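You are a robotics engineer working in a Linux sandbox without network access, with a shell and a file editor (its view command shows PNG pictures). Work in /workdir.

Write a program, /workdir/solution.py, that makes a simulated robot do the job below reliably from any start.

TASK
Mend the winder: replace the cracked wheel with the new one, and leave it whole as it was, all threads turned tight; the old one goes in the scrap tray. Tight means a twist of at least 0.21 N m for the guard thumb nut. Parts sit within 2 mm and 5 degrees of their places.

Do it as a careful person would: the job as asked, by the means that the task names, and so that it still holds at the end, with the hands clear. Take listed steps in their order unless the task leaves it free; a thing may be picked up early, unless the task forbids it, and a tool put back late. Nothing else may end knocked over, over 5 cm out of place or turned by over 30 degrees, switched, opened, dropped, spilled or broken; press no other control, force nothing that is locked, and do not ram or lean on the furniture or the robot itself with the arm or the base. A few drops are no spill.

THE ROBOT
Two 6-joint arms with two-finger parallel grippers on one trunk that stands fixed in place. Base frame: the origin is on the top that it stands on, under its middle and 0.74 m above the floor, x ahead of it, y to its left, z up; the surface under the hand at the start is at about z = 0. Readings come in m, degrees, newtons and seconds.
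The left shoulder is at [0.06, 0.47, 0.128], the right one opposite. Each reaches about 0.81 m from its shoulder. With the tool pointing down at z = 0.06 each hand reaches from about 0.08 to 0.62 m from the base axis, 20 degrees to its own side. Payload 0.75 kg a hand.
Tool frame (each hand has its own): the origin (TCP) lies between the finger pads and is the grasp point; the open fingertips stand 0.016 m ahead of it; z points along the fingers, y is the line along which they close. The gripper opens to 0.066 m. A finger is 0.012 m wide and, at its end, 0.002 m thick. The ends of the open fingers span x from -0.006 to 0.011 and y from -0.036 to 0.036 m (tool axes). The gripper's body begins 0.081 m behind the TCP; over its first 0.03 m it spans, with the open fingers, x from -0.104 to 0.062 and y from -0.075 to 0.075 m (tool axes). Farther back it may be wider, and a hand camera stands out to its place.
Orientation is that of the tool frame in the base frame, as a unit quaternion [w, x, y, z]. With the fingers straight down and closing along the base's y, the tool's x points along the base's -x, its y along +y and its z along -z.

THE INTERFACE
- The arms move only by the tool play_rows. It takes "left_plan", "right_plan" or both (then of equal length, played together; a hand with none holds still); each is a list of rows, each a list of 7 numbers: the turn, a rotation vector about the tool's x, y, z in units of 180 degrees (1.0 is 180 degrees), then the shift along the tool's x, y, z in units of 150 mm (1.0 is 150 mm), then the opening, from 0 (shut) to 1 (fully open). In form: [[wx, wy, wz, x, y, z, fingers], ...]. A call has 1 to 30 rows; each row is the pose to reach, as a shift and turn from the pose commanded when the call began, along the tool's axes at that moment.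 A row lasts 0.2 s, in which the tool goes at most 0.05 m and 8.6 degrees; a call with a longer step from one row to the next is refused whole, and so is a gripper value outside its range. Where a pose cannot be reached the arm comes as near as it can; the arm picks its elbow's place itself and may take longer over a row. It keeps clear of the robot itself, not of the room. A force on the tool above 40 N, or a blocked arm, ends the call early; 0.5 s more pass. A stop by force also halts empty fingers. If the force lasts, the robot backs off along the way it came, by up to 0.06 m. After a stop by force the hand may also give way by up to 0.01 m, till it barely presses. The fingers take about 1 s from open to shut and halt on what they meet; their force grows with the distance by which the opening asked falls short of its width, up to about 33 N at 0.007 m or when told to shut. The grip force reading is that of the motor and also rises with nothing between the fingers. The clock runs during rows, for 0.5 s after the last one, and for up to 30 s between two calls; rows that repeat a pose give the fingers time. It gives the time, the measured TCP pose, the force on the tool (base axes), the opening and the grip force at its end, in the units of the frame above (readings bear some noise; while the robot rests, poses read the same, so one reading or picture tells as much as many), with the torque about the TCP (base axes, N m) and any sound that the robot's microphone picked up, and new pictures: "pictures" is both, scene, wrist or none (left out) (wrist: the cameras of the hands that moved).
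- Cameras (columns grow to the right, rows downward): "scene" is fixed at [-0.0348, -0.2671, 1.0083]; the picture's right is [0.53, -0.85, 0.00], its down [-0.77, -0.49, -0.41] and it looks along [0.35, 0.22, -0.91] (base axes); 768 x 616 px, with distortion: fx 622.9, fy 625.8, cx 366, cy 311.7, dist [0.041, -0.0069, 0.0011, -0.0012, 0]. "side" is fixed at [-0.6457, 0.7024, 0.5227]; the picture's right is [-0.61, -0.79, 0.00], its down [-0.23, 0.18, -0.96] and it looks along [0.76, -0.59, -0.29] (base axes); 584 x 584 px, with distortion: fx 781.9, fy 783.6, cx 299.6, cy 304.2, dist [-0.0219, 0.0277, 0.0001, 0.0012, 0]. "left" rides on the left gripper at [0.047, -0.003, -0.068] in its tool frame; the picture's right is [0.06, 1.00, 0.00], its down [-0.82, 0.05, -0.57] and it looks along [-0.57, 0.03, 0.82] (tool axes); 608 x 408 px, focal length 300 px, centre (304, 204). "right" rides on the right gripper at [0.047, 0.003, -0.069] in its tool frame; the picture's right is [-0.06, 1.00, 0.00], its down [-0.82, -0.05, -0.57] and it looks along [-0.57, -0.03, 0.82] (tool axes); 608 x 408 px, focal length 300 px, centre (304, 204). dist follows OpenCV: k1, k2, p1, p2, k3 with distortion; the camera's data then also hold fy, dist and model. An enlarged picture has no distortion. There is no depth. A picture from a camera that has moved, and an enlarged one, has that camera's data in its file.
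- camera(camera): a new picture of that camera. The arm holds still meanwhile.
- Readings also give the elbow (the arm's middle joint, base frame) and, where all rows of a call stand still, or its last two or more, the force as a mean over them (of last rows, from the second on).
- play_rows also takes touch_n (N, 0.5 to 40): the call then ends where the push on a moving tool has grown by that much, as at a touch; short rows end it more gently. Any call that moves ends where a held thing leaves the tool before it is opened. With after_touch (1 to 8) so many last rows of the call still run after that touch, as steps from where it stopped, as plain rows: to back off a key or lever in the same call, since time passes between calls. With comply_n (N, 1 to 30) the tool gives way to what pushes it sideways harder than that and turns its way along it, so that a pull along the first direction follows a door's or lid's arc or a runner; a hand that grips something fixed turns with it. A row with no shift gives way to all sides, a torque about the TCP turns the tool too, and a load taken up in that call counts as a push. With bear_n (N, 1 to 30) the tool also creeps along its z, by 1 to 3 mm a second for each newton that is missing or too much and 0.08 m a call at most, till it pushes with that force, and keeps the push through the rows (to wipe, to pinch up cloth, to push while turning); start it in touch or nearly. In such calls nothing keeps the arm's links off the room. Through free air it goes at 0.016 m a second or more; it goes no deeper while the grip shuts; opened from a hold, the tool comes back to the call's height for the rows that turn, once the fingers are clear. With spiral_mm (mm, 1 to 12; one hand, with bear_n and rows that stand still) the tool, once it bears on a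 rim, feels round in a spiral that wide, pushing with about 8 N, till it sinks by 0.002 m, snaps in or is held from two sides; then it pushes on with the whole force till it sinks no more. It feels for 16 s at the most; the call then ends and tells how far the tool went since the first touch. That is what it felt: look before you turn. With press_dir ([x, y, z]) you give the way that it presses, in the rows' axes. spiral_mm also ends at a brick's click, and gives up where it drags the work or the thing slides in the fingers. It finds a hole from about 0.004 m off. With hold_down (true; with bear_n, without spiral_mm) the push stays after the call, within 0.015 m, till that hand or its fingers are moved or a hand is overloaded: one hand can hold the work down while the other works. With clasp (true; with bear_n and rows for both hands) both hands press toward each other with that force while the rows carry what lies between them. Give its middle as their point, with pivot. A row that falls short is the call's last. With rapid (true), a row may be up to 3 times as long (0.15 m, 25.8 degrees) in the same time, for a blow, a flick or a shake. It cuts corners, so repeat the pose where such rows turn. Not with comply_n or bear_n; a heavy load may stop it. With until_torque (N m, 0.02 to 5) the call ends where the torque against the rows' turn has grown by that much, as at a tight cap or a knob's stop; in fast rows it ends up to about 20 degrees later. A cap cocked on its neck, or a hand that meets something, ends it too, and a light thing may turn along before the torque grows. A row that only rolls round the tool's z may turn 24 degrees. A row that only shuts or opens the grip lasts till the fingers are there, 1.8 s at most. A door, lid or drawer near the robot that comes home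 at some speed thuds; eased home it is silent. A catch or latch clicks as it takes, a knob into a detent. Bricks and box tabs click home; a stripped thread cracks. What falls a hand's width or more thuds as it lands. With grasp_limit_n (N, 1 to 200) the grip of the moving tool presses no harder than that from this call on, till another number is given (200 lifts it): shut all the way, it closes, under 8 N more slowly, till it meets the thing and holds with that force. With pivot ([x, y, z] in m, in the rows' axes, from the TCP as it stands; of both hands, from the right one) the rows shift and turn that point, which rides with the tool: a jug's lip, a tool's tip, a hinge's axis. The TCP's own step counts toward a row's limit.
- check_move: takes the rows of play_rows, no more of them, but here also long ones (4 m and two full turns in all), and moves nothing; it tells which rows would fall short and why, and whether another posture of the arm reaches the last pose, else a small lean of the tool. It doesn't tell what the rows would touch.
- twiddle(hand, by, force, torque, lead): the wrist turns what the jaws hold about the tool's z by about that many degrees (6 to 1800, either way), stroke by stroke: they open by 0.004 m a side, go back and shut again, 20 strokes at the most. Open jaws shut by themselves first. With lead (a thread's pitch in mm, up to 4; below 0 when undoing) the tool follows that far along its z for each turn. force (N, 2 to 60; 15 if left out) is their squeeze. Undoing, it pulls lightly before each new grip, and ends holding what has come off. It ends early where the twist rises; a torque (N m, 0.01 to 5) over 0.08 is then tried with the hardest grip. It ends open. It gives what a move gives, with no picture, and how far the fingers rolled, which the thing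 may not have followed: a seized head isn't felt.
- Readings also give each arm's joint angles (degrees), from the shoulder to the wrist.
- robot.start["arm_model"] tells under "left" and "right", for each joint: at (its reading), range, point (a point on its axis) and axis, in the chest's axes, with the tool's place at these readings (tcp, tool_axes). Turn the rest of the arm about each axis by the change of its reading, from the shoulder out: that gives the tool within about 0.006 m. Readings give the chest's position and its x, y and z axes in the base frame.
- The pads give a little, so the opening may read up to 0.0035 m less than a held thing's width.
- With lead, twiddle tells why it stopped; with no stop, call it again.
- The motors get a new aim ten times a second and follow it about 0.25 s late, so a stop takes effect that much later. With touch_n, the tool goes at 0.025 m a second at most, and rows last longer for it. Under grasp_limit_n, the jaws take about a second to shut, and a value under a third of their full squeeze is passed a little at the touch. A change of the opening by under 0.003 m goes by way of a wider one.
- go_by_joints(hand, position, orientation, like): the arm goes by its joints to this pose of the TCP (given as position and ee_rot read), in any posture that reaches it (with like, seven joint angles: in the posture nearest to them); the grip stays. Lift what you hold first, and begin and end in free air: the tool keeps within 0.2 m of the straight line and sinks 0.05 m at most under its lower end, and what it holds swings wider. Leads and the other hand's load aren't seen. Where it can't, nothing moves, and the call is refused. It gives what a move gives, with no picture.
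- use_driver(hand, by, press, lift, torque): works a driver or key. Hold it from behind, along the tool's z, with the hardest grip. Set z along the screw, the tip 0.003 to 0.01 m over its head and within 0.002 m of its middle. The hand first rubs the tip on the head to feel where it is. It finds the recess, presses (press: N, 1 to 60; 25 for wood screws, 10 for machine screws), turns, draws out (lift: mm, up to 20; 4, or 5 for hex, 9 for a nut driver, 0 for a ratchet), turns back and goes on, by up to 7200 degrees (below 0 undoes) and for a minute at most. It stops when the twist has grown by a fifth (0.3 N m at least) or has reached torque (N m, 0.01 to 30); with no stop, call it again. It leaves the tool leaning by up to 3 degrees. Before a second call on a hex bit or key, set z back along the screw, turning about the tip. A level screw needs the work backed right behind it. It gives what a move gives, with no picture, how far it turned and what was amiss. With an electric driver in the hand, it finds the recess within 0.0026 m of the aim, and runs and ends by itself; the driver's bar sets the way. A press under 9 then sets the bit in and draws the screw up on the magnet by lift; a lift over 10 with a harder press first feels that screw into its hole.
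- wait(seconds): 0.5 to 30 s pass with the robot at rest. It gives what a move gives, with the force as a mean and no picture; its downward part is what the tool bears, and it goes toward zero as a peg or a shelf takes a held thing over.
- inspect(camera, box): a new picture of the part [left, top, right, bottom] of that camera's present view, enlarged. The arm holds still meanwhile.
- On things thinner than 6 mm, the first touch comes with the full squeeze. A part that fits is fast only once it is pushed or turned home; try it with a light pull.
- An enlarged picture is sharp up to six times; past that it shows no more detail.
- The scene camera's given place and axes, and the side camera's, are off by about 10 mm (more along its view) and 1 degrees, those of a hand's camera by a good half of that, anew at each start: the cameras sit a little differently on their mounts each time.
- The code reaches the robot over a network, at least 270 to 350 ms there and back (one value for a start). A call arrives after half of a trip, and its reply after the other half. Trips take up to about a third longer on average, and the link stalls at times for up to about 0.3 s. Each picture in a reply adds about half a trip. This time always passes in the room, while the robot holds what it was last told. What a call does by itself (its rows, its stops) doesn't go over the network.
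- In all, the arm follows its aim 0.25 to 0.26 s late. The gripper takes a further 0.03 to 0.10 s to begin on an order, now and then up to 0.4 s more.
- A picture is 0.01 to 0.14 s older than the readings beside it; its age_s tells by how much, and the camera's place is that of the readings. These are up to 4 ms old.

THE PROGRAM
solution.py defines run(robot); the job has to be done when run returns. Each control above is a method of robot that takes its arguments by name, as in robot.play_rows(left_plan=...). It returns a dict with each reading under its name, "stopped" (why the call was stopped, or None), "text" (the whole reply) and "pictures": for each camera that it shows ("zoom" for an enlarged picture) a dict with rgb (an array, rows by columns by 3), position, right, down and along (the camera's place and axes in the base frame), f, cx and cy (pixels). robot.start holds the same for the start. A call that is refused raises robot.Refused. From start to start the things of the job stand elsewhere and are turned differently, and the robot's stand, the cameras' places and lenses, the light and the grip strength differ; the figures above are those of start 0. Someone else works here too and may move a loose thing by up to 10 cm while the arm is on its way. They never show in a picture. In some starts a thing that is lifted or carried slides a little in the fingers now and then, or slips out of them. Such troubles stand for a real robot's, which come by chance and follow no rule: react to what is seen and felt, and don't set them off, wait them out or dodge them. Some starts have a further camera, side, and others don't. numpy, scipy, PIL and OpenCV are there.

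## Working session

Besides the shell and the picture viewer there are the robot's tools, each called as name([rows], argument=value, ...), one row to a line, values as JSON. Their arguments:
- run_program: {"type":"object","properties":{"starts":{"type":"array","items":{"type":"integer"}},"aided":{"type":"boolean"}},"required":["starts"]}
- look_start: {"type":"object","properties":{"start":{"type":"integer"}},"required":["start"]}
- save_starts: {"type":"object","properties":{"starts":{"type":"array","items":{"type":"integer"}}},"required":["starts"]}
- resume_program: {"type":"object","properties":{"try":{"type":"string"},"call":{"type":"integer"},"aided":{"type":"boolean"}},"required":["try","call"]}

Start 0 reads:
time: 0.0
left_position: [0.2969, 0.1921, 0.2552]
left_ee_rot: [-0.004, 0.002, 1.0, 0.006]
left_force: [0.4, -0.2, 0.4]
left_moment: [0.01, -0.02, -0.03]
left_opening: 0.0662
left_grip_force: 0.1
left_joint angles: [49.6, 1.9, 0.0, 82.6, 0.0, 96.4, 49.3]
left_elbow: [0.1024, 0.4172, 0.4272]
right_position: [0.3006, -0.4701, 0.325]
right_ee_rot: [-0.005, -0.002, 1.0, 0.0]
right_force: [-0.2, -0.3, 0.3]
right_moment: [0.02, -0.05, -0.03]
right_opening: 0.066
right_grip_force: 0.1
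right_joint angles: [0.0, -19.1, 0.0, 90.9, 0.0, 108.9, -0.3]
right_elbow: [0.0187, -0.4711, 0.4314]
chest position: [0.0001, -0.0001, 0.128]
chest axes: [[1.0, 0.0, 0.0], [0.0, 1.0, 0.0], [0.0, 0.0, 1.0]]
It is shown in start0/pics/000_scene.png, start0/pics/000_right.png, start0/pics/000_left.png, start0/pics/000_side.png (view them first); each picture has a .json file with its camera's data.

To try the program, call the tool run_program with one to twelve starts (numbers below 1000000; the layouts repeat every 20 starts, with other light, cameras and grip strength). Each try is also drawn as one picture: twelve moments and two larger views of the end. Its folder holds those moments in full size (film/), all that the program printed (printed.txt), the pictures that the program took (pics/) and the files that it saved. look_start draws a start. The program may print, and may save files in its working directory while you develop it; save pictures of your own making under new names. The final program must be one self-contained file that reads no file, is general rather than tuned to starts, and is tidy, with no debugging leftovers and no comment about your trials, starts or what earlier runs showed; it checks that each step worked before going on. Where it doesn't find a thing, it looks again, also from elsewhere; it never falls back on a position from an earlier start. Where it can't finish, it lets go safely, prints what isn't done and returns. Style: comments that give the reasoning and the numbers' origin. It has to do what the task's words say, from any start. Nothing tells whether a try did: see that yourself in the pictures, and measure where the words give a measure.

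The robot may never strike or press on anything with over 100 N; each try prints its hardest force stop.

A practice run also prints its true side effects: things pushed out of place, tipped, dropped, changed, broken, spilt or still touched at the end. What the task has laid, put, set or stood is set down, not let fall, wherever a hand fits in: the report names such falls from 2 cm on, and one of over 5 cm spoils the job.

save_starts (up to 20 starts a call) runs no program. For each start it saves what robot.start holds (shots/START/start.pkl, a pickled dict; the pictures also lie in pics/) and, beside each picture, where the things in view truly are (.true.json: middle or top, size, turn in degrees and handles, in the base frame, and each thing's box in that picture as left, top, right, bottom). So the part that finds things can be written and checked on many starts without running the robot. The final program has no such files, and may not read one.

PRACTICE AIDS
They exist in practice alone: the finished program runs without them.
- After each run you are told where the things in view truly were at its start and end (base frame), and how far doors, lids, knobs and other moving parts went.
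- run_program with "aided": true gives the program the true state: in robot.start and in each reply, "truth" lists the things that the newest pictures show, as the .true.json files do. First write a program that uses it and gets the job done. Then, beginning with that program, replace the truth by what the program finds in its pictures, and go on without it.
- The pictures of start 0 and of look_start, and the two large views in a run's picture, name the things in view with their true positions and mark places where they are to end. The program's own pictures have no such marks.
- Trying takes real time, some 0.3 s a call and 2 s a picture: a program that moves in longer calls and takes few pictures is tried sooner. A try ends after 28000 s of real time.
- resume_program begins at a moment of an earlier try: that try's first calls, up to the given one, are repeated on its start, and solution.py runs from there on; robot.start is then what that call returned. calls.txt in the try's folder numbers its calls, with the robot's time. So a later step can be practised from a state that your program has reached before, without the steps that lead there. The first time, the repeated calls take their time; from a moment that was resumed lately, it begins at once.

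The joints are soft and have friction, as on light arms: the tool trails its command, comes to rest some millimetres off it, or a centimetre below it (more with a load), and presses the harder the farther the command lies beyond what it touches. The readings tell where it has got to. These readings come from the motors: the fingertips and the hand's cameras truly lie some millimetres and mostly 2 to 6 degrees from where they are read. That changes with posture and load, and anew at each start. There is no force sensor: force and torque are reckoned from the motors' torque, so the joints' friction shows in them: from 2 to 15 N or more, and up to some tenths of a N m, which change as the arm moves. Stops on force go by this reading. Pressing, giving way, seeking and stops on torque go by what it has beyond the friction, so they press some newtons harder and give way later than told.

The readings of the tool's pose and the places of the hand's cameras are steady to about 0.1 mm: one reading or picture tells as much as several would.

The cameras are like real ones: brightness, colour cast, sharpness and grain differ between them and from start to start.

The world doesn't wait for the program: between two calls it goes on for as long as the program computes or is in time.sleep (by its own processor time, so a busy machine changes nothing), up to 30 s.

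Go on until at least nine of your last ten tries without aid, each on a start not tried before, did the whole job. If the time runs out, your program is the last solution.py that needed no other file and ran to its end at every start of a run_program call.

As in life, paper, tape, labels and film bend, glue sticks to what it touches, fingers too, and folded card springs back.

```bash
cd /workdir; ls -laR . | head -50; nproc; free -g; python3 -c "import numpy, scipy, cv2, PIL; print(numpy.__version__, scipy.__version__, cv2.__version__, PIL.__version__)"
```

```text
.:
total 16
drwxr-xr-x  4 agent agent 4096 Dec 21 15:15 .
drwxr-xr-x 22 root  root  4096 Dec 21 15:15 ..
drwxr-xr-x  2 agent agent 4096 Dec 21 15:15 pics
drwxr-xr-x  3 agent agent 4096 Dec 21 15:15 start0

./pics:
total 8
drwxr-xr-x 2 agent agent 4096 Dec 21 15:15 .
drwxr-xr-x 4 agent agent 4096 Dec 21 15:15 ..

./start0:
total 12
drwxr-xr-x 3 agent agent 4096 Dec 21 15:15 .
drwxr-xr-x 4 agent agent 4096 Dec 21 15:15 ..
drwxr-xr-x 2 agent agent 4096 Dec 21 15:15 pics

./start0/pics:
total 1636
drwxr-xr-x 2 agent agent   4096 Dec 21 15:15 .
drwxr-xr-x 3 agent agent   4096 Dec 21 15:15 ..
-rw-r--r-- 1 agent agent    197 Jan  1  1970 000_left.json
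-rw-r--r-- 1 agent agent 285799 Jan  1  1970 000_left.png
-rw-r--r-- 1 agent agent    198 Jan  1  1970 000_right.json
-rw-r--r-- 1 agent agent 264577 Jan  1  1970 000_right.png
-rw-r--r-- 1 agent agent    277 Jan  1  1970 000_scene.json
-rw-r--r-- 1 agent agent 653914 Jan  1  1970 000_scene.png
-rw-r--r-- 1 agent agent    275 Jan  1  1970 000_side.json
-rw-r--r-- 1 agent agent 438375 Jan  1  1970 000_side.png
2
               total        used        free      shared  buff/cache   available
Mem:               3           0           3           0           0           3
Swap:              0           0           0
2.3.5 1.16.1 4.12.0 12.3.0
```

View /workdir/start0/pics/000_scene.png

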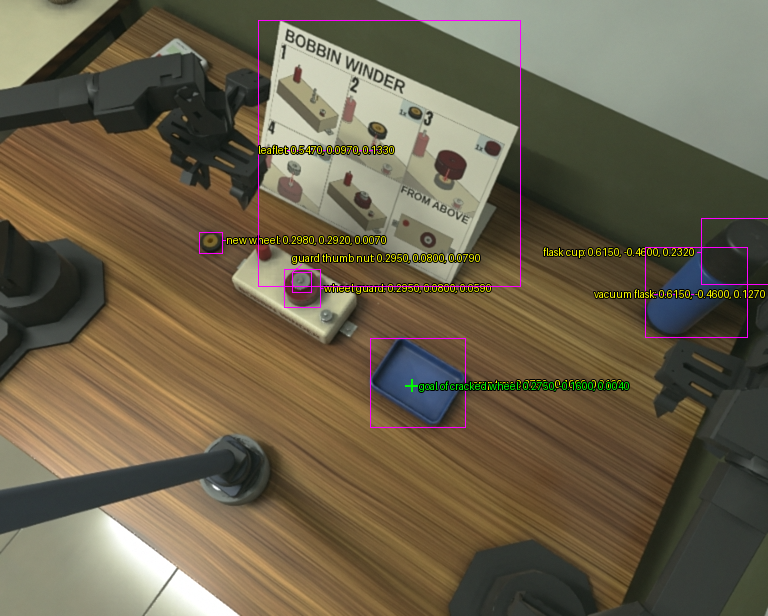

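View /workdir/start0/pics/000_right.png

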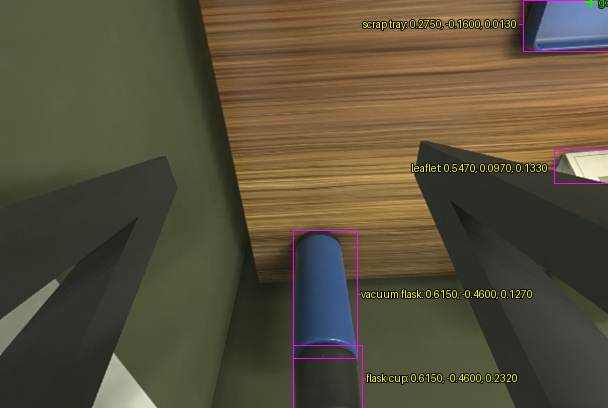

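View /workdir/start0/pics/000_left.png

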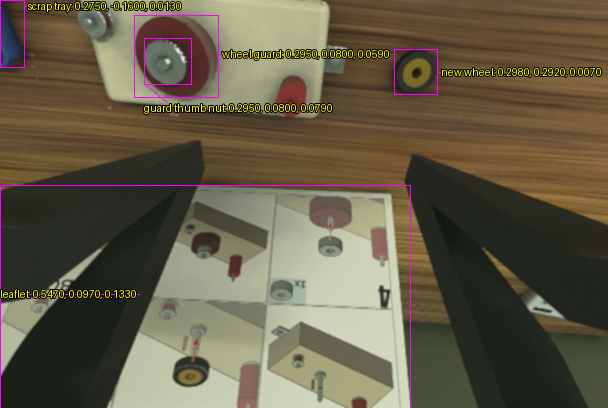

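View /workdir/start0/pics/000_side.png

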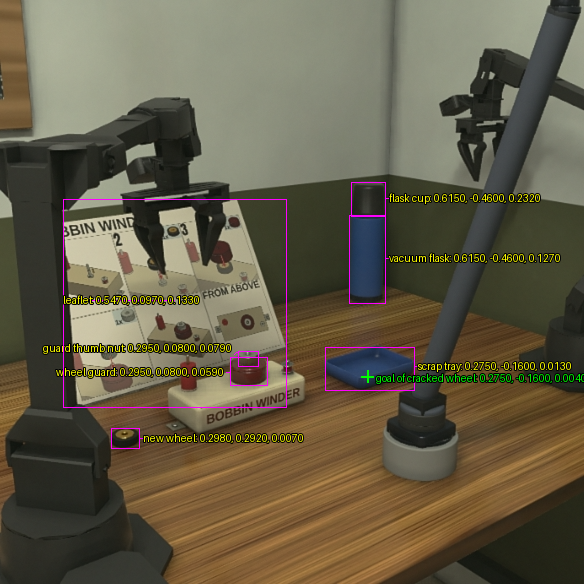

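save_starts(starts=[0,1,2,3,4,5,6,7,8,9,10,11,12,13,14,15,16,17,18,19])

```text
shots/0: start.pkl, pics/000_scene.true.json, pics/000_right.true.json, pics/000_left.true.json, pics/000_side.true.json
shots/1: start.pkl, pics/000_scene.true.json, pics/000_right.true.json, pics/000_left.true.json, pics/000_side.true.json
shots/2: start.pkl, pics/000_scene.true.json, pics/000_right.true.json, pics/000_left.true.json, pics/000_side.true.json
shots/3: start.pkl, pics/000_scene.true.json, pics/000_right.true.json, pics/000_left.true.json, pics/000_side.true.json
shots/4: start.pkl, pics/000_scene.true.json, pics/000_right.true.json, pics/000_left.true.json, pics/000_side.true.json
shots/5: start.pkl, pics/000_scene.true.json, pics/000_right.true.json, pics/000_left.true.json, pics/000_side.true.json
shots/6: start.pkl, pics/000_scene.true.json, pics/000_right.true.json, pics/000_left.true.json, pics/000_side.true.json
shots/7: start.pkl, pics/000_scene.true.json, pics/000_right.true.json, pics/000_left.true.json, pics/000_side.true.json
shots/8: start.pkl, pics/000_scene.true.json, pics/000_right.true.json, pics/000_left.true.json, pics/000_side.true.json
shots/9: start.pkl, pics/000_scene.true.json, pics/000_right.true.json, pics/000_left.true.json, pics/000_side.true.json
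shots/10: start.pkl, pics/000_scene.true.json, pics/000_right.true.json, pics/000_left.true.json, pics/000_side.true.json
shots/11: start.pkl, pics/000_scene.true.json, pics/000_right.true.json, pics/000_left.true.json, pics/000_side.true.json
shots/12: start.pkl, pics/000_scene.true.json, pics/000_right.true.json, pics/000_left.true.json, pics/000_side.true.json
shots/13: start.pkl, pics/000_scene.true.json, pics/000_right.true.json, pics/000_left.true.json, pics/000_side.true.json
shots/14: start.pkl, pics/000_scene.true.json, pics/000_right.true.json, pics/000_left.true.json, pics/000_side.true.json
shots/15: start.pkl, pics/000_scene.true.json, pics/000_right.true.json, pics/000_left.true.json, pics/000_side.true.json
shots/16: start.pkl, pics/000_scene.true.json, pics/000_right.true.json, pics/000_left.true.json, pics/000_side.true.json
shots/17: start.pkl, pics/000_scene.true.json, pics/000_right.true.json, pics/000_left.true.json, pics/000_side.true.json
shots/18: start.pkl, pics/000_scene.true.json, pics/000_right.true.json, pics/000_left.true.json, pics/000_side.true.json
shots/19: start.pkl, pics/000_scene.true.json, pics/000_right.true.json, pics/000_left.true.json, pics/000_side.true.json
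```

```bash
cd /workdir; cat start0/pics/*.json
```

```text
{"position": [0.2505, 0.1886, 0.324], "right": [-0.0565, 0.9983, 0.0123], "down": [0.8219, 0.0395, 0.5682], "along": [0.5668, 0.0422, -0.8228], "f": 300.4, "cx": 304.0, "cy": 204.0, "age_s": 0.107}{"position": [0.254, -0.467, 0.3941], "right": [0.0557, 0.9984, -0.0012], "down": [0.823, -0.0453, 0.5662], "along": [0.5653, -0.0326, -0.8243], "f": 300.4, "cx": 304.0, "cy": 204.0, "age_s": 0.082}{"position": [-0.0348, -0.2671, 1.0083], "right": [0.5342, -0.8453, 0.0], "down": [-0.7704, -0.4869, -0.4116], "along": [0.348, 0.2199, -0.9114], "f": 622.9, "cx": 366.0, "cy": 311.7, "fy": 625.8, "dist": [0.041, -0.0069, 0.0011, -0.0012, 0], "model": "radial", "age_s": 0.088}{"position": [-0.6457, 0.7024, 0.5227], "right": [-0.613, -0.7901, 0.0], "down": [-0.2321, 0.1801, -0.9559], "along": [0.7552, -0.586, -0.2938], "f": 781.9, "cx": 299.6, "cy": 304.2, "fy": 783.6, "dist": [-0.0219, 0.0277, 0.0001, 0.0012, 0], "model": "radial", "age_s": 0.11}
```

```bash
cd /workdir; ls shots/0 shots/0/pics; cat shots/0/pics/000_scene.true.json; echo; python3 -c "
import pickle
d=pickle.load(open('shots/0/start.pkl','rb'))
for k,v in d.items():
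    if k=='pictures':
        for c,p in v.items():
            print(c,{a:(b.shape if a=='rgb' else b) for a,b in p.items()})
    else: print(k,':',repr(v))
"
```

```text
shots/0:
pics
start.pkl

shots/0/pics:
000_left.json
000_left.png
000_left.true.json
000_right.json
000_right.png
000_right.true.json
000_scene.json
000_scene.png
000_scene.true.json
000_side.json
000_side.png
000_side.true.json
{"time_s": 0.0, "things": [{"name": "new wheel", "centre": [0.298, 0.292, 0.007], "size": [0.038, 0.038, 0.013], "yaw": 17.0, "tilt": 0, "foot_top_z": [0.0, 0.013], "box": [199, 232, 222, 253]}, {"name": "wheel guard", "centre": [0.295, 0.08, 0.059], "size": [0.056, 0.056, 0.026], "yaw": -90.0, "tilt": 0, "foot_top_z": [0.046, 0.072], "box": [284, 269, 320, 307]}, {"name": "guard thumb nut", "centre": [0.295, 0.08, 0.079], "size": [0.029, 0.029, 0.015], "yaw": -90.0, "tilt": 0, "foot_top_z": [0.072, 0.087], "box": [292, 272, 311, 292]}, {"name": "scrap tray", "top": [0.275, -0.16, 0.004], "size": [0.116, 0.086], "yaw": -90.0}, {"name": "leaflet", "centre": [0.547, 0.097, 0.133], "size": [0.42, 0.193, 0.265], "yaw": -87.0, "tilt": 0, "foot_top_z": [0.0, 0.265], "box": [258, 20, 520, 286]}, {"name": "flask cup", "centre": [0.615, -0.46, 0.232], "size": [0.074, 0.072, 0.066], "yaw": -90.0, "tilt": 0, "foot_top_z": [0.199, 0.265], "box": [701, 218, 772, 284]}, {"name": "vacuum flask", "centre": [0.615, -0.46, 0.127], "size": [0.076, 0.076, 0.253], "yaw": -90.0, "tilt": 0, "foot_top_z": [0.0, 0.253], "box": [645, 247, 747, 337]}, {"name": "scrap tray", "centre": [0.275, -0.16, 0.013], "size": [0.13, 0.1, 0.025], "yaw": -90.0, "tilt": 0, "foot_top_z": [0.0, 0.025], "box": [370, 338, 465, 427]}]}
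stopped : None
text : 'time: 0.0\nleft_position: [0.2969, 0.1921, 0.2552]\nleft_ee_rot: [-0.004, 0.002, 1.0, 0.006]\nleft_force: [0.4, -0.2, 0.4]\nleft_moment: [0.01, -0.02, -0.03]\nleft_opening: 0.0662\nleft_grip_force: 0.1\nleft_joint angles: [49.6, 1.9, 0.0, 82.6, 0.0, 96.4, 49.3]\nleft_elbow: [0.1024, 0.4172, 0.4272]\nright_position: [0.3006, -0.4701, 0.325]\nright_ee_rot: [-0.005, -0.002, 1.0, 0.0]\nright_force: [-0.2, -0.3, 0.3]\nright_moment: [0.02, -0.05, -0.03]\nright_opening: 0.066\nright_grip_force: 0.1\nright_joint angles: [0.0, -19.1, 0.0, 90.9, 0.0, 108.9, -0.3]\nright_elbow: [0.0187, -0.4711, 0.4314]\nchest position: [0.0001, -0.0001, 0.128]\nchest axes: [[1.0, 0.0, 0.0], [0.0, 1.0, 0.0], [0.0, 0.0, 1.0]]'
time : 0.0
left_position : [0.2969, 0.1921, 0.2552]
left_ee_rot : [-0.004, 0.002, 1.0, 0.006]
left_force : [0.4, -0.2, 0.4]
left_moment : [0.01, -0.02, -0.03]
left_opening : 0.0662
left_grip_force : 0.1
left_joint angles : [49.6, 1.9, 0.0, 82.6, 0.0, 96.4, 49.3]
left_elbow : [0.1024, 0.4172, 0.4272]
right_position : [0.3006, -0.4701, 0.325]
right_ee_rot : [-0.005, -0.002, 1.0, 0.0]
right_force : [-0.2, -0.3, 0.3]
right_moment : [0.02, -0.05, -0.03]
right_opening : 0.066
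right_grip_force : 0.1
right_joint angles : [0.0, -19.1, 0.0, 90.9, 0.0, 108.9, -0.3]
right_elbow : [0.0187, -0.4711, 0.4314]
chest position : [0.0001, -0.0001, 0.128]
chest axes : [[1.0, 0.0, 0.0], [0.0, 1.0, 0.0], [0.0, 0.0, 1.0]]
scene {'position': array([-0.0348, -0.2671,  1.0083]), 'right': array([ 0.5342, -0.8453,  0.    ]), 'down': array([-0.7704, -0.4869, -0.4116]), 'along': array([ 0.348 ,  0.2199, -0.9114]), 'f': 622.9, 'cx': 366.0, 'cy': 311.7, 'fy': 625.8, 'dist': array([ 0.041 , -0.0069,  0.0011, -0.0012,  0.    ]), 'model': 'radial', 'age_s': 0.088, 'rgb': (616, 768, 3)}
right {'position': array([ 0.254 , -0.467 ,  0.3941]), 'right': array([ 0.0557,  0.9984, -0.0012]), 'down': array([ 0.823 , -0.0453,  0.5662]), 'along': array([ 0.5653, -0.0326, -0.8243]), 'f': 300.4, 'cx': 304.0, 'cy': 204.0, 'age_s': 0.082, 'rgb': (408, 608, 3)}
left {'position': array([0.2505, 0.1886, 0.324 ]), 'right': array([-0.0565,  0.9983,  0.0123]), 'down': array([0.8219, 0.0395, 0.5682]), 'along': array([ 0.5668,  0.0422, -0.8228]), 'f': 300.4, 'cx': 304.0, 'cy': 204.0, 'age_s': 0.107, 'rgb': (408, 608, 3)}
side {'position': array([-0.6457,  0.7024,  0.5227]), 'right': array([-0.613 , -0.7901,  0.    ]), 'down': array([-0.2321,  0.1801, -0.9559]), 'along': array([ 0.7552, -0.586 , -0.2938]), 'f': 781.9, 'cx': 299.6, 'cy': 304.2, 'fy': 783.6, 'dist': array([-0.0219,  0.0277,  0.0001,  0.0012,  0.    ]), 'model': 'radial', 'age_s': 0.11, 'rgb': (584, 584, 3)}
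arm_model : {'left': {'at': [49.57, 1.88, 0.0, 82.59, 0.0, 96.39, 49.33], 'range': [[-175.0, 175.0], [-104.0, 70.0], [0.0, 0.0], [2.0, 178.0], [-175.0, 175.0], [-105.0, 126.0], [-175.0, 175.0]], 'point': [[0.06, 0.47, -0.048], [0.06, 0.47, 0.0], [0.06, 0.47, 0.0], [0.105, 0.4172, 0.2979], [0.2341, 0.2657, 0.3172], [0.2987, 0.1899, 0.3268], [0.2976, 0.1911, 0.2221]], 'axis': [[0.0, 0.0, -1.0], [0.7612, 0.6485, 0.0], [0.0, 0.0, 0.0], [0.7612, 0.6485, 0.0], [-0.6455, 0.7576, -0.0962], [0.7612, 0.6486, 0.0001], [0.0098, -0.0116, 0.9999]], 'slides': [False, False, False, False, False, False, False], 'tcp': [0.2968, 0.1922, 0.1271], 'tool_axes': [[-1.0, 0.0033, 0.009], [0.0034, 0.9999, 0.0116], [-0.009, 0.0116, -0.9999]]}, 'right': {'at': [0.03, -19.13, 0.0, 90.91, -0.04, 108.88, -0.26], 'range': [[-175.0, 175.0], [-104.0, 70.0], [0.0, 0.0], [2.0, 178.0], [-175.0, 175.0], [-105.0, 126.0], [-175.0, 175.0]], 'point': [[0.06, -0.47, -0.048], [0.06, -0.47, 0.0], [0.06, -0.47, 0.0], [0.018, -0.47, 0.303], [0.2079, -0.4699, 0.3655], [0.3029, -0.4699, 0.3968], [0.3017, -0.47, 0.292]], 'axis': [[0.0, 0.0, 1.0], [-0.0005, 1.0, 0.0], [0.0, 0.0, 0.0], [-0.0005, 1.0, 0.0], [0.9499, 0.0005, 0.3126], [-0.0003, 1.0, -0.0007], [-0.0115, -0.0007, -0.9999]], 'slides': [False, False, False, False, False, False, False], 'tcp': [0.3007, -0.47, 0.197], 'tool_axes': [[-0.9999, -0.004, 0.0108], [-0.004, 1.0, -0.0007], [-0.0107, -0.0007, -0.9999]]}}
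```

```bash
cd /workdir; mkdir -p dev view; cat > dev/show_starts.py <<'E'
import pickle, json, numpy as np, cv2, glob
for s in range(20):
    d=pickle.load(open(f'shots/{s}/start.pkl','rb'))
    th={}
    for f in glob.glob(f'shots/{s}/pics/*.true.json'):
        for t in json.load(open(f))['things']:
            if 'centre' in t: th[t['name']]=t
    print(s, 'L',d['left_position'],'R',d['right_position'], list(d['pictures']), np.round(d['pictures']['scene']['position'],2), d['pictures']['scene']['rgb'].shape, d['pictures']['scene']['f'], d['pictures']['left']['rgb'].shape, d['pictures']['left']['f'], d['left_elbow'])
    for n,t in th.items(): print('    ',n,t['centre'],t['size'],t['yaw'])
ims=[]
for s in range(20):
    d=pickle.load(open(f'shots/{s}/start.pkl','rb'))
    im=cv2.resize(d['pictures']['scene']['rgb'][:,:,::-1],(640,512))
    cv2.putText(im,str(s),(5,30),0,1,(0,255,255),2)
    ims.append(im)
for k in range(0,20,6):
    sub=ims[k:k+6]
    while len(sub)<6: sub.append(np.zeros_like(ims[0]))
    cv2.imwrite(f'view/scenes{k}.jpg',np.vstack([np.hstack(sub[:3]),np.hstack(sub[3:])]))
E
python3 dev/show_starts.py
```

```text
0 L [0.2969, 0.1921, 0.2552] R [0.3006, -0.4701, 0.325] ['scene', 'right', 'left', 'side'] [-0.03 -0.27  1.01] (616, 768, 3) 622.9 (408, 608, 3) 300.4 [0.1024, 0.4172, 0.4272]
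     new wheel [0.298, 0.292, 0.007] [0.038, 0.038, 0.013] 17.0
     wheel guard [0.295, 0.08, 0.059] [0.056, 0.056, 0.026] -90.0
     guard thumb nut [0.295, 0.08, 0.079] [0.029, 0.029, 0.015] -90.0
     leaflet [0.547, 0.097, 0.133] [0.42, 0.193, 0.265] -87.0
     flask cup [0.615, -0.46, 0.232] [0.074, 0.072, 0.066] -90.0
     vacuum flask [0.615, -0.46, 0.127] [0.076, 0.076, 0.253] -90.0
     scrap tray [0.275, -0.16, 0.013] [0.13, 0.1, 0.025] -90.0
1 L [0.3244, 0.139, 0.2546] R [0.322, -0.1441, 0.2543] ['scene', 'right', 'left', 'side'] [0.06 0.25 1.32] (616, 768, 3) 845.9 (408, 608, 3) 300.4 [0.1424, 0.3666, 0.4052]
     new wheel [0.414, 0.244, 0.007] [0.038, 0.038, 0.013] 178.0
     wheel guard [0.295, -0.02, 0.059] [0.056, 0.056, 0.026] -90.0
     guard thumb nut [0.295, -0.02, 0.079] [0.029, 0.029, 0.015] -90.0
     leaflet [0.473, -0.075, 0.133] [0.42, 0.193, 0.265] -84.0
     scrap tray [0.275, -0.26, 0.013] [0.13, 0.1, 0.025] -90.0
2 L [0.2907, 0.3007, 0.3378] R [0.3008, -0.47, 0.325] ['scene', 'right', 'left', 'side'] [-0.04 -0.14  1.05] (616, 768, 3) 629.5 (408, 608, 3) 300.4 [0.0641, 0.4652, 0.4354]
     new wheel [0.213, 0.273, 0.007] [0.038, 0.038, 0.013] 100.0
     wheel guard [0.195, 0.08, 0.059] [0.056, 0.056, 0.026] -90.0
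     guard thumb nut [0.195, 0.08, 0.079] [0.029, 0.029, 0.015] -90.0
     flask cup [0.515, -0.46, 0.232] [0.074, 0.072, 0.066] -90.0
     vacuum flask [0.515, -0.46, 0.127] [0.076, 0.076, 0.253] -90.0
     leaflet [0.463, 0.128, 0.133] [0.42, 0.193, 0.265] -86.0
3 L [0.3162, 0.2742, 0.3232] R [0.2868, -0.0353, 0.2534] ['scene', 'right', 'left', 'side'] [0.08 0.08 0.96] (616, 768, 3) 738.4 (408, 608, 3) 300.4 [0.0929, 0.446, 0.433]
     new wheel [0.318, 0.226, 0.007] [0.038, 0.038, 0.013] 122.0
     wheel guard [0.245, 0.08, 0.059] [0.056, 0.056, 0.026] -90.0
     guard thumb nut [0.245, 0.08, 0.079] [0.029, 0.029, 0.015] -90.0
     scrap tray [0.225, -0.16, 0.013] [0.13, 0.1, 0.025] -90.0
     leaflet [0.499, 0.126, 0.133] [0.42, 0.193, 0.265] -81.0
4 L [0.2688, 0.1053, 0.2994] R [0.327, -0.1325, 0.2543] ['scene', 'right', 'left', 'side'] [-0.22 -0.34  1.27] (616, 768, 3) 845.9 (408, 608, 3) 300.4 [0.1298, 0.3509, 0.4014]
     new wheel [0.169, 0.259, 0.007] [0.038, 0.038, 0.013] -157.0
     wheel guard [0.145, -0.02, 0.059] [0.056, 0.056, 0.026] -90.0
     guard thumb nut [0.145, -0.02, 0.079] [0.029, 0.029, 0.015] -90.0
     leaflet [0.369, 0.083, 0.133] [0.42, 0.193, 0.265] -78.0
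     scrap tray [0.125, -0.26, 0.013] [0.13, 0.1, 0.025] -90.0
5 L [0.3151, 0.1598, 0.2546] R [0.3362, -0.1074, 0.2542] ['scene', 'right', 'left', 'side'] [-0.12 -0.08  0.91] (616, 768, 3) 845.9 (408, 608, 3) 300.4 [0.1309, 0.3869, 0.4138]
     new wheel [0.158, 0.1, 0.007] [0.038, 0.038, 0.013] 173.0
     wheel guard [0.295, 0.03, 0.059] [0.056, 0.056, 0.026] -90.0
     guard thumb nut [0.295, 0.03, 0.079] [0.029, 0.029, 0.015] -90.0
     leaflet [0.513, -0.011, 0.133] [0.42, 0.193, 0.265] -76.0
     scrap tray [0.275, -0.21, 0.013] [0.13, 0.1, 0.025] -90.0
6 L [0.3299, 0.1247, 0.2541] R [0.301, -0.1843, 0.2554] ['scene', 'right', 'left', 'side'] [0.01 0.19 0.93] (616, 768, 3) 845.9 (408, 608, 3) 300.4 [0.1506, 0.3539, 0.3968]
     new wheel [0.317, -0.029, 0.007] [0.038, 0.038, 0.013] -109.0
     wheel guard [0.195, 0.03, 0.059] [0.056, 0.056, 0.026] -90.0
     guard thumb nut [0.195, 0.03, 0.079] [0.029, 0.029, 0.015] -90.0
     leaflet [0.475, 0.009, 0.133] [0.42, 0.193, 0.265] -89.0
     scrap tray [0.175, -0.21, 0.013] [0.13, 0.1, 0.025] -90.0
     flask cup [0.515, -0.51, 0.232] [0.074, 0.072, 0.066] -90.0
     vacuum flask [0.515, -0.51, 0.127] [0.076, 0.076, 0.253] -90.0
7 L [0.2727, 0.3172, 0.3484] R [0.3006, -0.4697, 0.3254] ['scene', 'right', 'left', 'side'] [-0.16 -0.03  1.07] (616, 768, 3) 629.2 (408, 608, 3) 300.4 [0.0486, 0.476, 0.4336]
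     new wheel [0.226, 0.306, 0.007] [0.038, 0.038, 0.013] -112.0
     wheel guard [0.145, 0.08, 0.059] [0.056, 0.056, 0.026] -90.0
     guard thumb nut [0.145, 0.08, 0.079] [0.029, 0.029, 0.015] -90.0
     flask cup [0.465, -0.46, 0.232] [0.074, 0.072, 0.066] -90.0
     vacuum flask [0.465, -0.46, 0.127] [0.076, 0.076, 0.253] -90.0
     leaflet [0.372, 0.101, 0.133] [0.42, 0.193, 0.265] -90.0
8 L [0.3048, 0.1788, 0.2553] R [0.3492, -0.0565, 0.253] ['scene', 'right', 'left', 'side'] [-0.17 -0.11  0.92] (616, 768, 3) 700.3 (408, 608, 3) 300.4 [0.1125, 0.4052, 0.4201]
     new wheel [0.171, 0.244, 0.007] [0.038, 0.038, 0.013] 51.0
     wheel guard [0.145, 0.03, 0.059] [0.056, 0.056, 0.026] -90.0
     guard thumb nut [0.145, 0.03, 0.079] [0.029, 0.029, 0.015] -90.0
     leaflet [0.374, -0.009, 0.133] [0.42, 0.193, 0.265] -83.0
     scrap tray [0.125, -0.21, 0.013] [0.13, 0.1, 0.025] -90.0
9 L [0.3211, 0.3211, 0.2804] R [0.3007, -0.4699, 0.3253] ['scene', 'right', 'left', 'side'] [-0.08 -0.02  1.05] (616, 768, 3) 612.4 (408, 608, 3) 300.4 [0.0663, 0.465, 0.433]
     new wheel [0.32, 0.324, 0.007] [0.038, 0.038, 0.013] -133.0
     wheel guard [0.245, 0.08, 0.059] [0.056, 0.056, 0.026] -90.0
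     guard thumb nut [0.245, 0.08, 0.079] [0.029, 0.029, 0.015] -90.0
     flask cup [0.565, -0.46, 0.232] [0.074, 0.072, 0.066] -90.0
     vacuum flask [0.565, -0.46, 0.127] [0.076, 0.076, 0.253] -90.0
     leaflet [0.473, 0.049, 0.133] [0.42, 0.193, 0.265] -101.0
     calculator [0.515, 0.62, 0.01] [0.1, 0.145, 0.02] -100.0
10 L [0.3453, 0.0721, 0.2539] R [0.3136, -0.1617, 0.2547] ['scene', 'right', 'left', 'side'] [0.28 0.09 0.95] (616, 768, 3) 714.2 (408, 608, 3) 300.4 [0.1841, 0.2984, 0.3465]
     new wheel [0.151, -0.029, 0.007] [0.038, 0.038, 0.013] 154.0
     wheel guard [0.245, 0.03, 0.059] [0.056, 0.056, 0.026] -90.0
     guard thumb nut [0.245, 0.03, 0.079] [0.029, 0.029, 0.015] -90.0
     leaflet [0.504, -0.057, 0.133] [0.42, 0.193, 0.265] -91.0
     scrap tray [0.225, -0.21, 0.013] [0.13, 0.1, 0.025] -90.0
     flask cup [0.565, -0.51, 0.232] [0.074, 0.072, 0.066] -90.0
11 L [0.3248, 0.1382, 0.2548] R [0.3346, -0.1124, 0.2543] ['scene', 'right', 'left', 'side'] [-0.07 -0.04  0.98] (616, 768, 3) 714.9 (408, 608, 3) 300.4 [0.1396, 0.3667, 0.4047]
     new wheel [0.234, 0.3, 0.007] [0.038, 0.038, 0.013] -132.0
     wheel guard [0.245, -0.02, 0.059] [0.056, 0.056, 0.026] -90.0
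     guard thumb nut [0.245, -0.02, 0.079] [0.029, 0.029, 0.015] -90.0
     leaflet [0.512, 0.096, 0.133] [0.42, 0.193, 0.265] -95.0
     scrap tray [0.225, -0.26, 0.013] [0.13, 0.1, 0.025] -90.0
12 L [0.2976, 0.19, 0.2553] R [0.3224, -0.1428, 0.2548] ['scene', 'right', 'left', 'side'] [ 0.01 -0.16  0.91] (616, 768, 3) 686.7 (408, 608, 3) 300.4 [0.1091, 0.4172, 0.4244]
     new wheel [0.371, 0.009, 0.007] [0.038, 0.038, 0.013] -52.0
     wheel guard [0.295, 0.08, 0.059] [0.056, 0.056, 0.026] -90.0
     guard thumb nut [0.295, 0.08, 0.079] [0.029, 0.029, 0.015] -90.0
     scrap tray [0.275, -0.16, 0.013] [0.13, 0.1, 0.025] -90.0
     leaflet [0.543, 0.099, 0.133] [0.42, 0.193, 0.265] -81.0
     flask cup [0.615, -0.46, 0.232] [0.074, 0.072, 0.066] -90.0
13 L [0.3046, 0.179, 0.255] R [0.3465, -0.0697, 0.2531] ['scene', 'right', 'left', 'side'] [-0.14  0.05  0.96] (616, 768, 3) 731.5 (408, 608, 3) 300.4 [0.1143, 0.405, 0.4228]
     new wheel [0.182, 0.314, 0.007] [0.038, 0.038, 0.013] 111.0
     wheel guard [0.195, 0.03, 0.059] [0.056, 0.056, 0.026] -90.0
     guard thumb nut [0.195, 0.03, 0.079] [0.029, 0.029, 0.015] -90.0
     leaflet [0.404, 0.014, 0.133] [0.42, 0.193, 0.265] -79.0
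     scrap tray [0.175, -0.21, 0.013] [0.13, 0.1, 0.025] -90.0
14 L [0.2871, 0.0268, 0.2535] R [0.3154, -0.2746, 0.3264] ['scene', 'right', 'left', 'side'] [-0.16 -0.48  1.28] (616, 768, 3) 845.9 (408, 608, 3) 300.4 [0.1617, 0.2689, 0.3339]
     new wheel [0.125, 0.104, 0.007] [0.038, 0.038, 0.013] -17.0
     wheel guard [0.245, -0.07, 0.059] [0.056, 0.056, 0.026] -90.0
     guard thumb nut [0.245, -0.07, 0.079] [0.029, 0.029, 0.015] -90.0
     leaflet [0.484, 0.017, 0.133] [0.42, 0.193, 0.265] -86.0
     scrap tray [0.225, -0.31, 0.013] [0.13, 0.1, 0.025] -90.0
     flask cup [0.565, -0.61, 0.232] [0.074, 0.072, 0.066] -90.0
15 L [0.3388, 0.4047, 0.3356] R [0.3009, -0.4701, 0.3252] ['scene', 'right', 'left', 'side'] [-0.31 -0.26  1.41] (616, 768, 3) 845.9 (408, 608, 3) 300.4 [0.066, 0.4681, 0.4318]
     new wheel [0.15, 0.278, 0.007] [0.038, 0.038, 0.013] -144.0
     wheel guard [0.145, 0.08, 0.059] [0.056, 0.056, 0.026] -90.0
     guard thumb nut [0.145, 0.08, 0.079] [0.029, 0.029, 0.015] -90.0
     flask cup [0.465, -0.46, 0.232] [0.074, 0.072, 0.066] -90.0
     vacuum flask [0.465, -0.46, 0.127] [0.076, 0.076, 0.253] -90.0
     leaflet [0.373, 0.154, 0.133] [0.42, 0.193, 0.265] -85.0
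     calculator [0.415, 0.62, 0.01] [0.1, 0.145, 0.02] -100.0
16 L [0.3476, 0.3898, 0.2553] R [0.3006, -0.4697, 0.3254] ['scene', 'right', 'left', 'side'] [-0.16  0.08  1.1 ] (616, 768, 3) 537.8 (408, 608, 3) 300.4 [0.0608, 0.4677, 0.4348]
     new wheel [0.072, 0.254, 0.007] [0.038, 0.038, 0.013] -90.0
     wheel guard [0.145, 0.08, 0.059] [0.056, 0.056, 0.026] -90.0
     guard thumb nut [0.145, 0.08, 0.079] [0.029, 0.029, 0.015] -90.0
     flask cup [0.465, -0.46, 0.232] [0.074, 0.072, 0.066] -90.0
     vacuum flask [0.465, -0.46, 0.127] [0.076, 0.076, 0.253] -90.0
     leaflet [0.376, 0.089, 0.133] [0.42, 0.193, 0.265] -89.0
     calculator [0.415, 0.62, 0.01] [0.1, 0.145, 0.02] -100.0
17 L [0.3426, 0.0824, 0.2535] R [0.3125, -0.1645, 0.2551] ['scene', 'right', 'left', 'side'] [ 0.06 -0.03  1.  ] (616, 768, 3) 794.6 (408, 608, 3) 300.4 [0.1773, 0.3088, 0.3617]
     new wheel [0.289, 0.222, 0.007] [0.038, 0.038, 0.013] -102.0
     wheel guard [0.195, -0.02, 0.059] [0.056, 0.056, 0.026] -90.0
     guard thumb nut [0.195, -0.02, 0.079] [0.029, 0.029, 0.015] -90.0
     leaflet [0.371, -0.069, 0.133] [0.42, 0.193, 0.265] -85.0
     scrap tray [0.175, -0.26, 0.013] [0.13, 0.1, 0.025] -90.0
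     flask cup [0.515, -0.56, 0.232] [0.074, 0.072, 0.066] -90.0
18 L [0.2553, 0.3322, 0.369] R [0.3006, -0.4691, 0.3255] ['scene', 'right', 'left', 'side'] [ 0.04 -0.01  1.12] (616, 768, 3) 617.4 (408, 608, 3) 300.4 [0.0367, 0.4833, 0.4336]
     new wheel [0.162, 0.35, 0.007] [0.038, 0.038, 0.013] 40.0
     wheel guard [0.145, 0.08, 0.059] [0.056, 0.056, 0.026] -90.0
     guard thumb nut [0.145, 0.08, 0.079] [0.029, 0.029, 0.015] -90.0
     flask cup [0.465, -0.46, 0.232] [0.074, 0.072, 0.066] -90.0
     vacuum flask [0.465, -0.46, 0.127] [0.076, 0.076, 0.253] -90.0
     leaflet [0.354, 0.205, 0.133] [0.42, 0.193, 0.265] -79.0
19 L [0.3422, 0.0841, 0.2534] R [0.2855, -0.2089, 0.3034] ['scene', 'right', 'left', 'side'] [-0.05  0.22  0.97] (616, 768, 3) 731.7 (408, 608, 3) 300.4 [0.1772, 0.3122, 0.3625]
     new wheel [0.136, 0.145, 0.007] [0.038, 0.038, 0.013] -34.0
     wheel guard [0.195, -0.02, 0.059] [0.056, 0.056, 0.026] -90.0
     guard thumb nut [0.195, -0.02, 0.079] [0.029, 0.029, 0.015] -90.0
     leaflet [0.436, 0.078, 0.133] [0.42, 0.193, 0.265] -92.0
     scrap tray [0.175, -0.26, 0.013] [0.13, 0.1, 0.025] -90.0
     flask cup [0.515, -0.56, 0.232] [0.074, 0.072, 0.066] -90.0
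```

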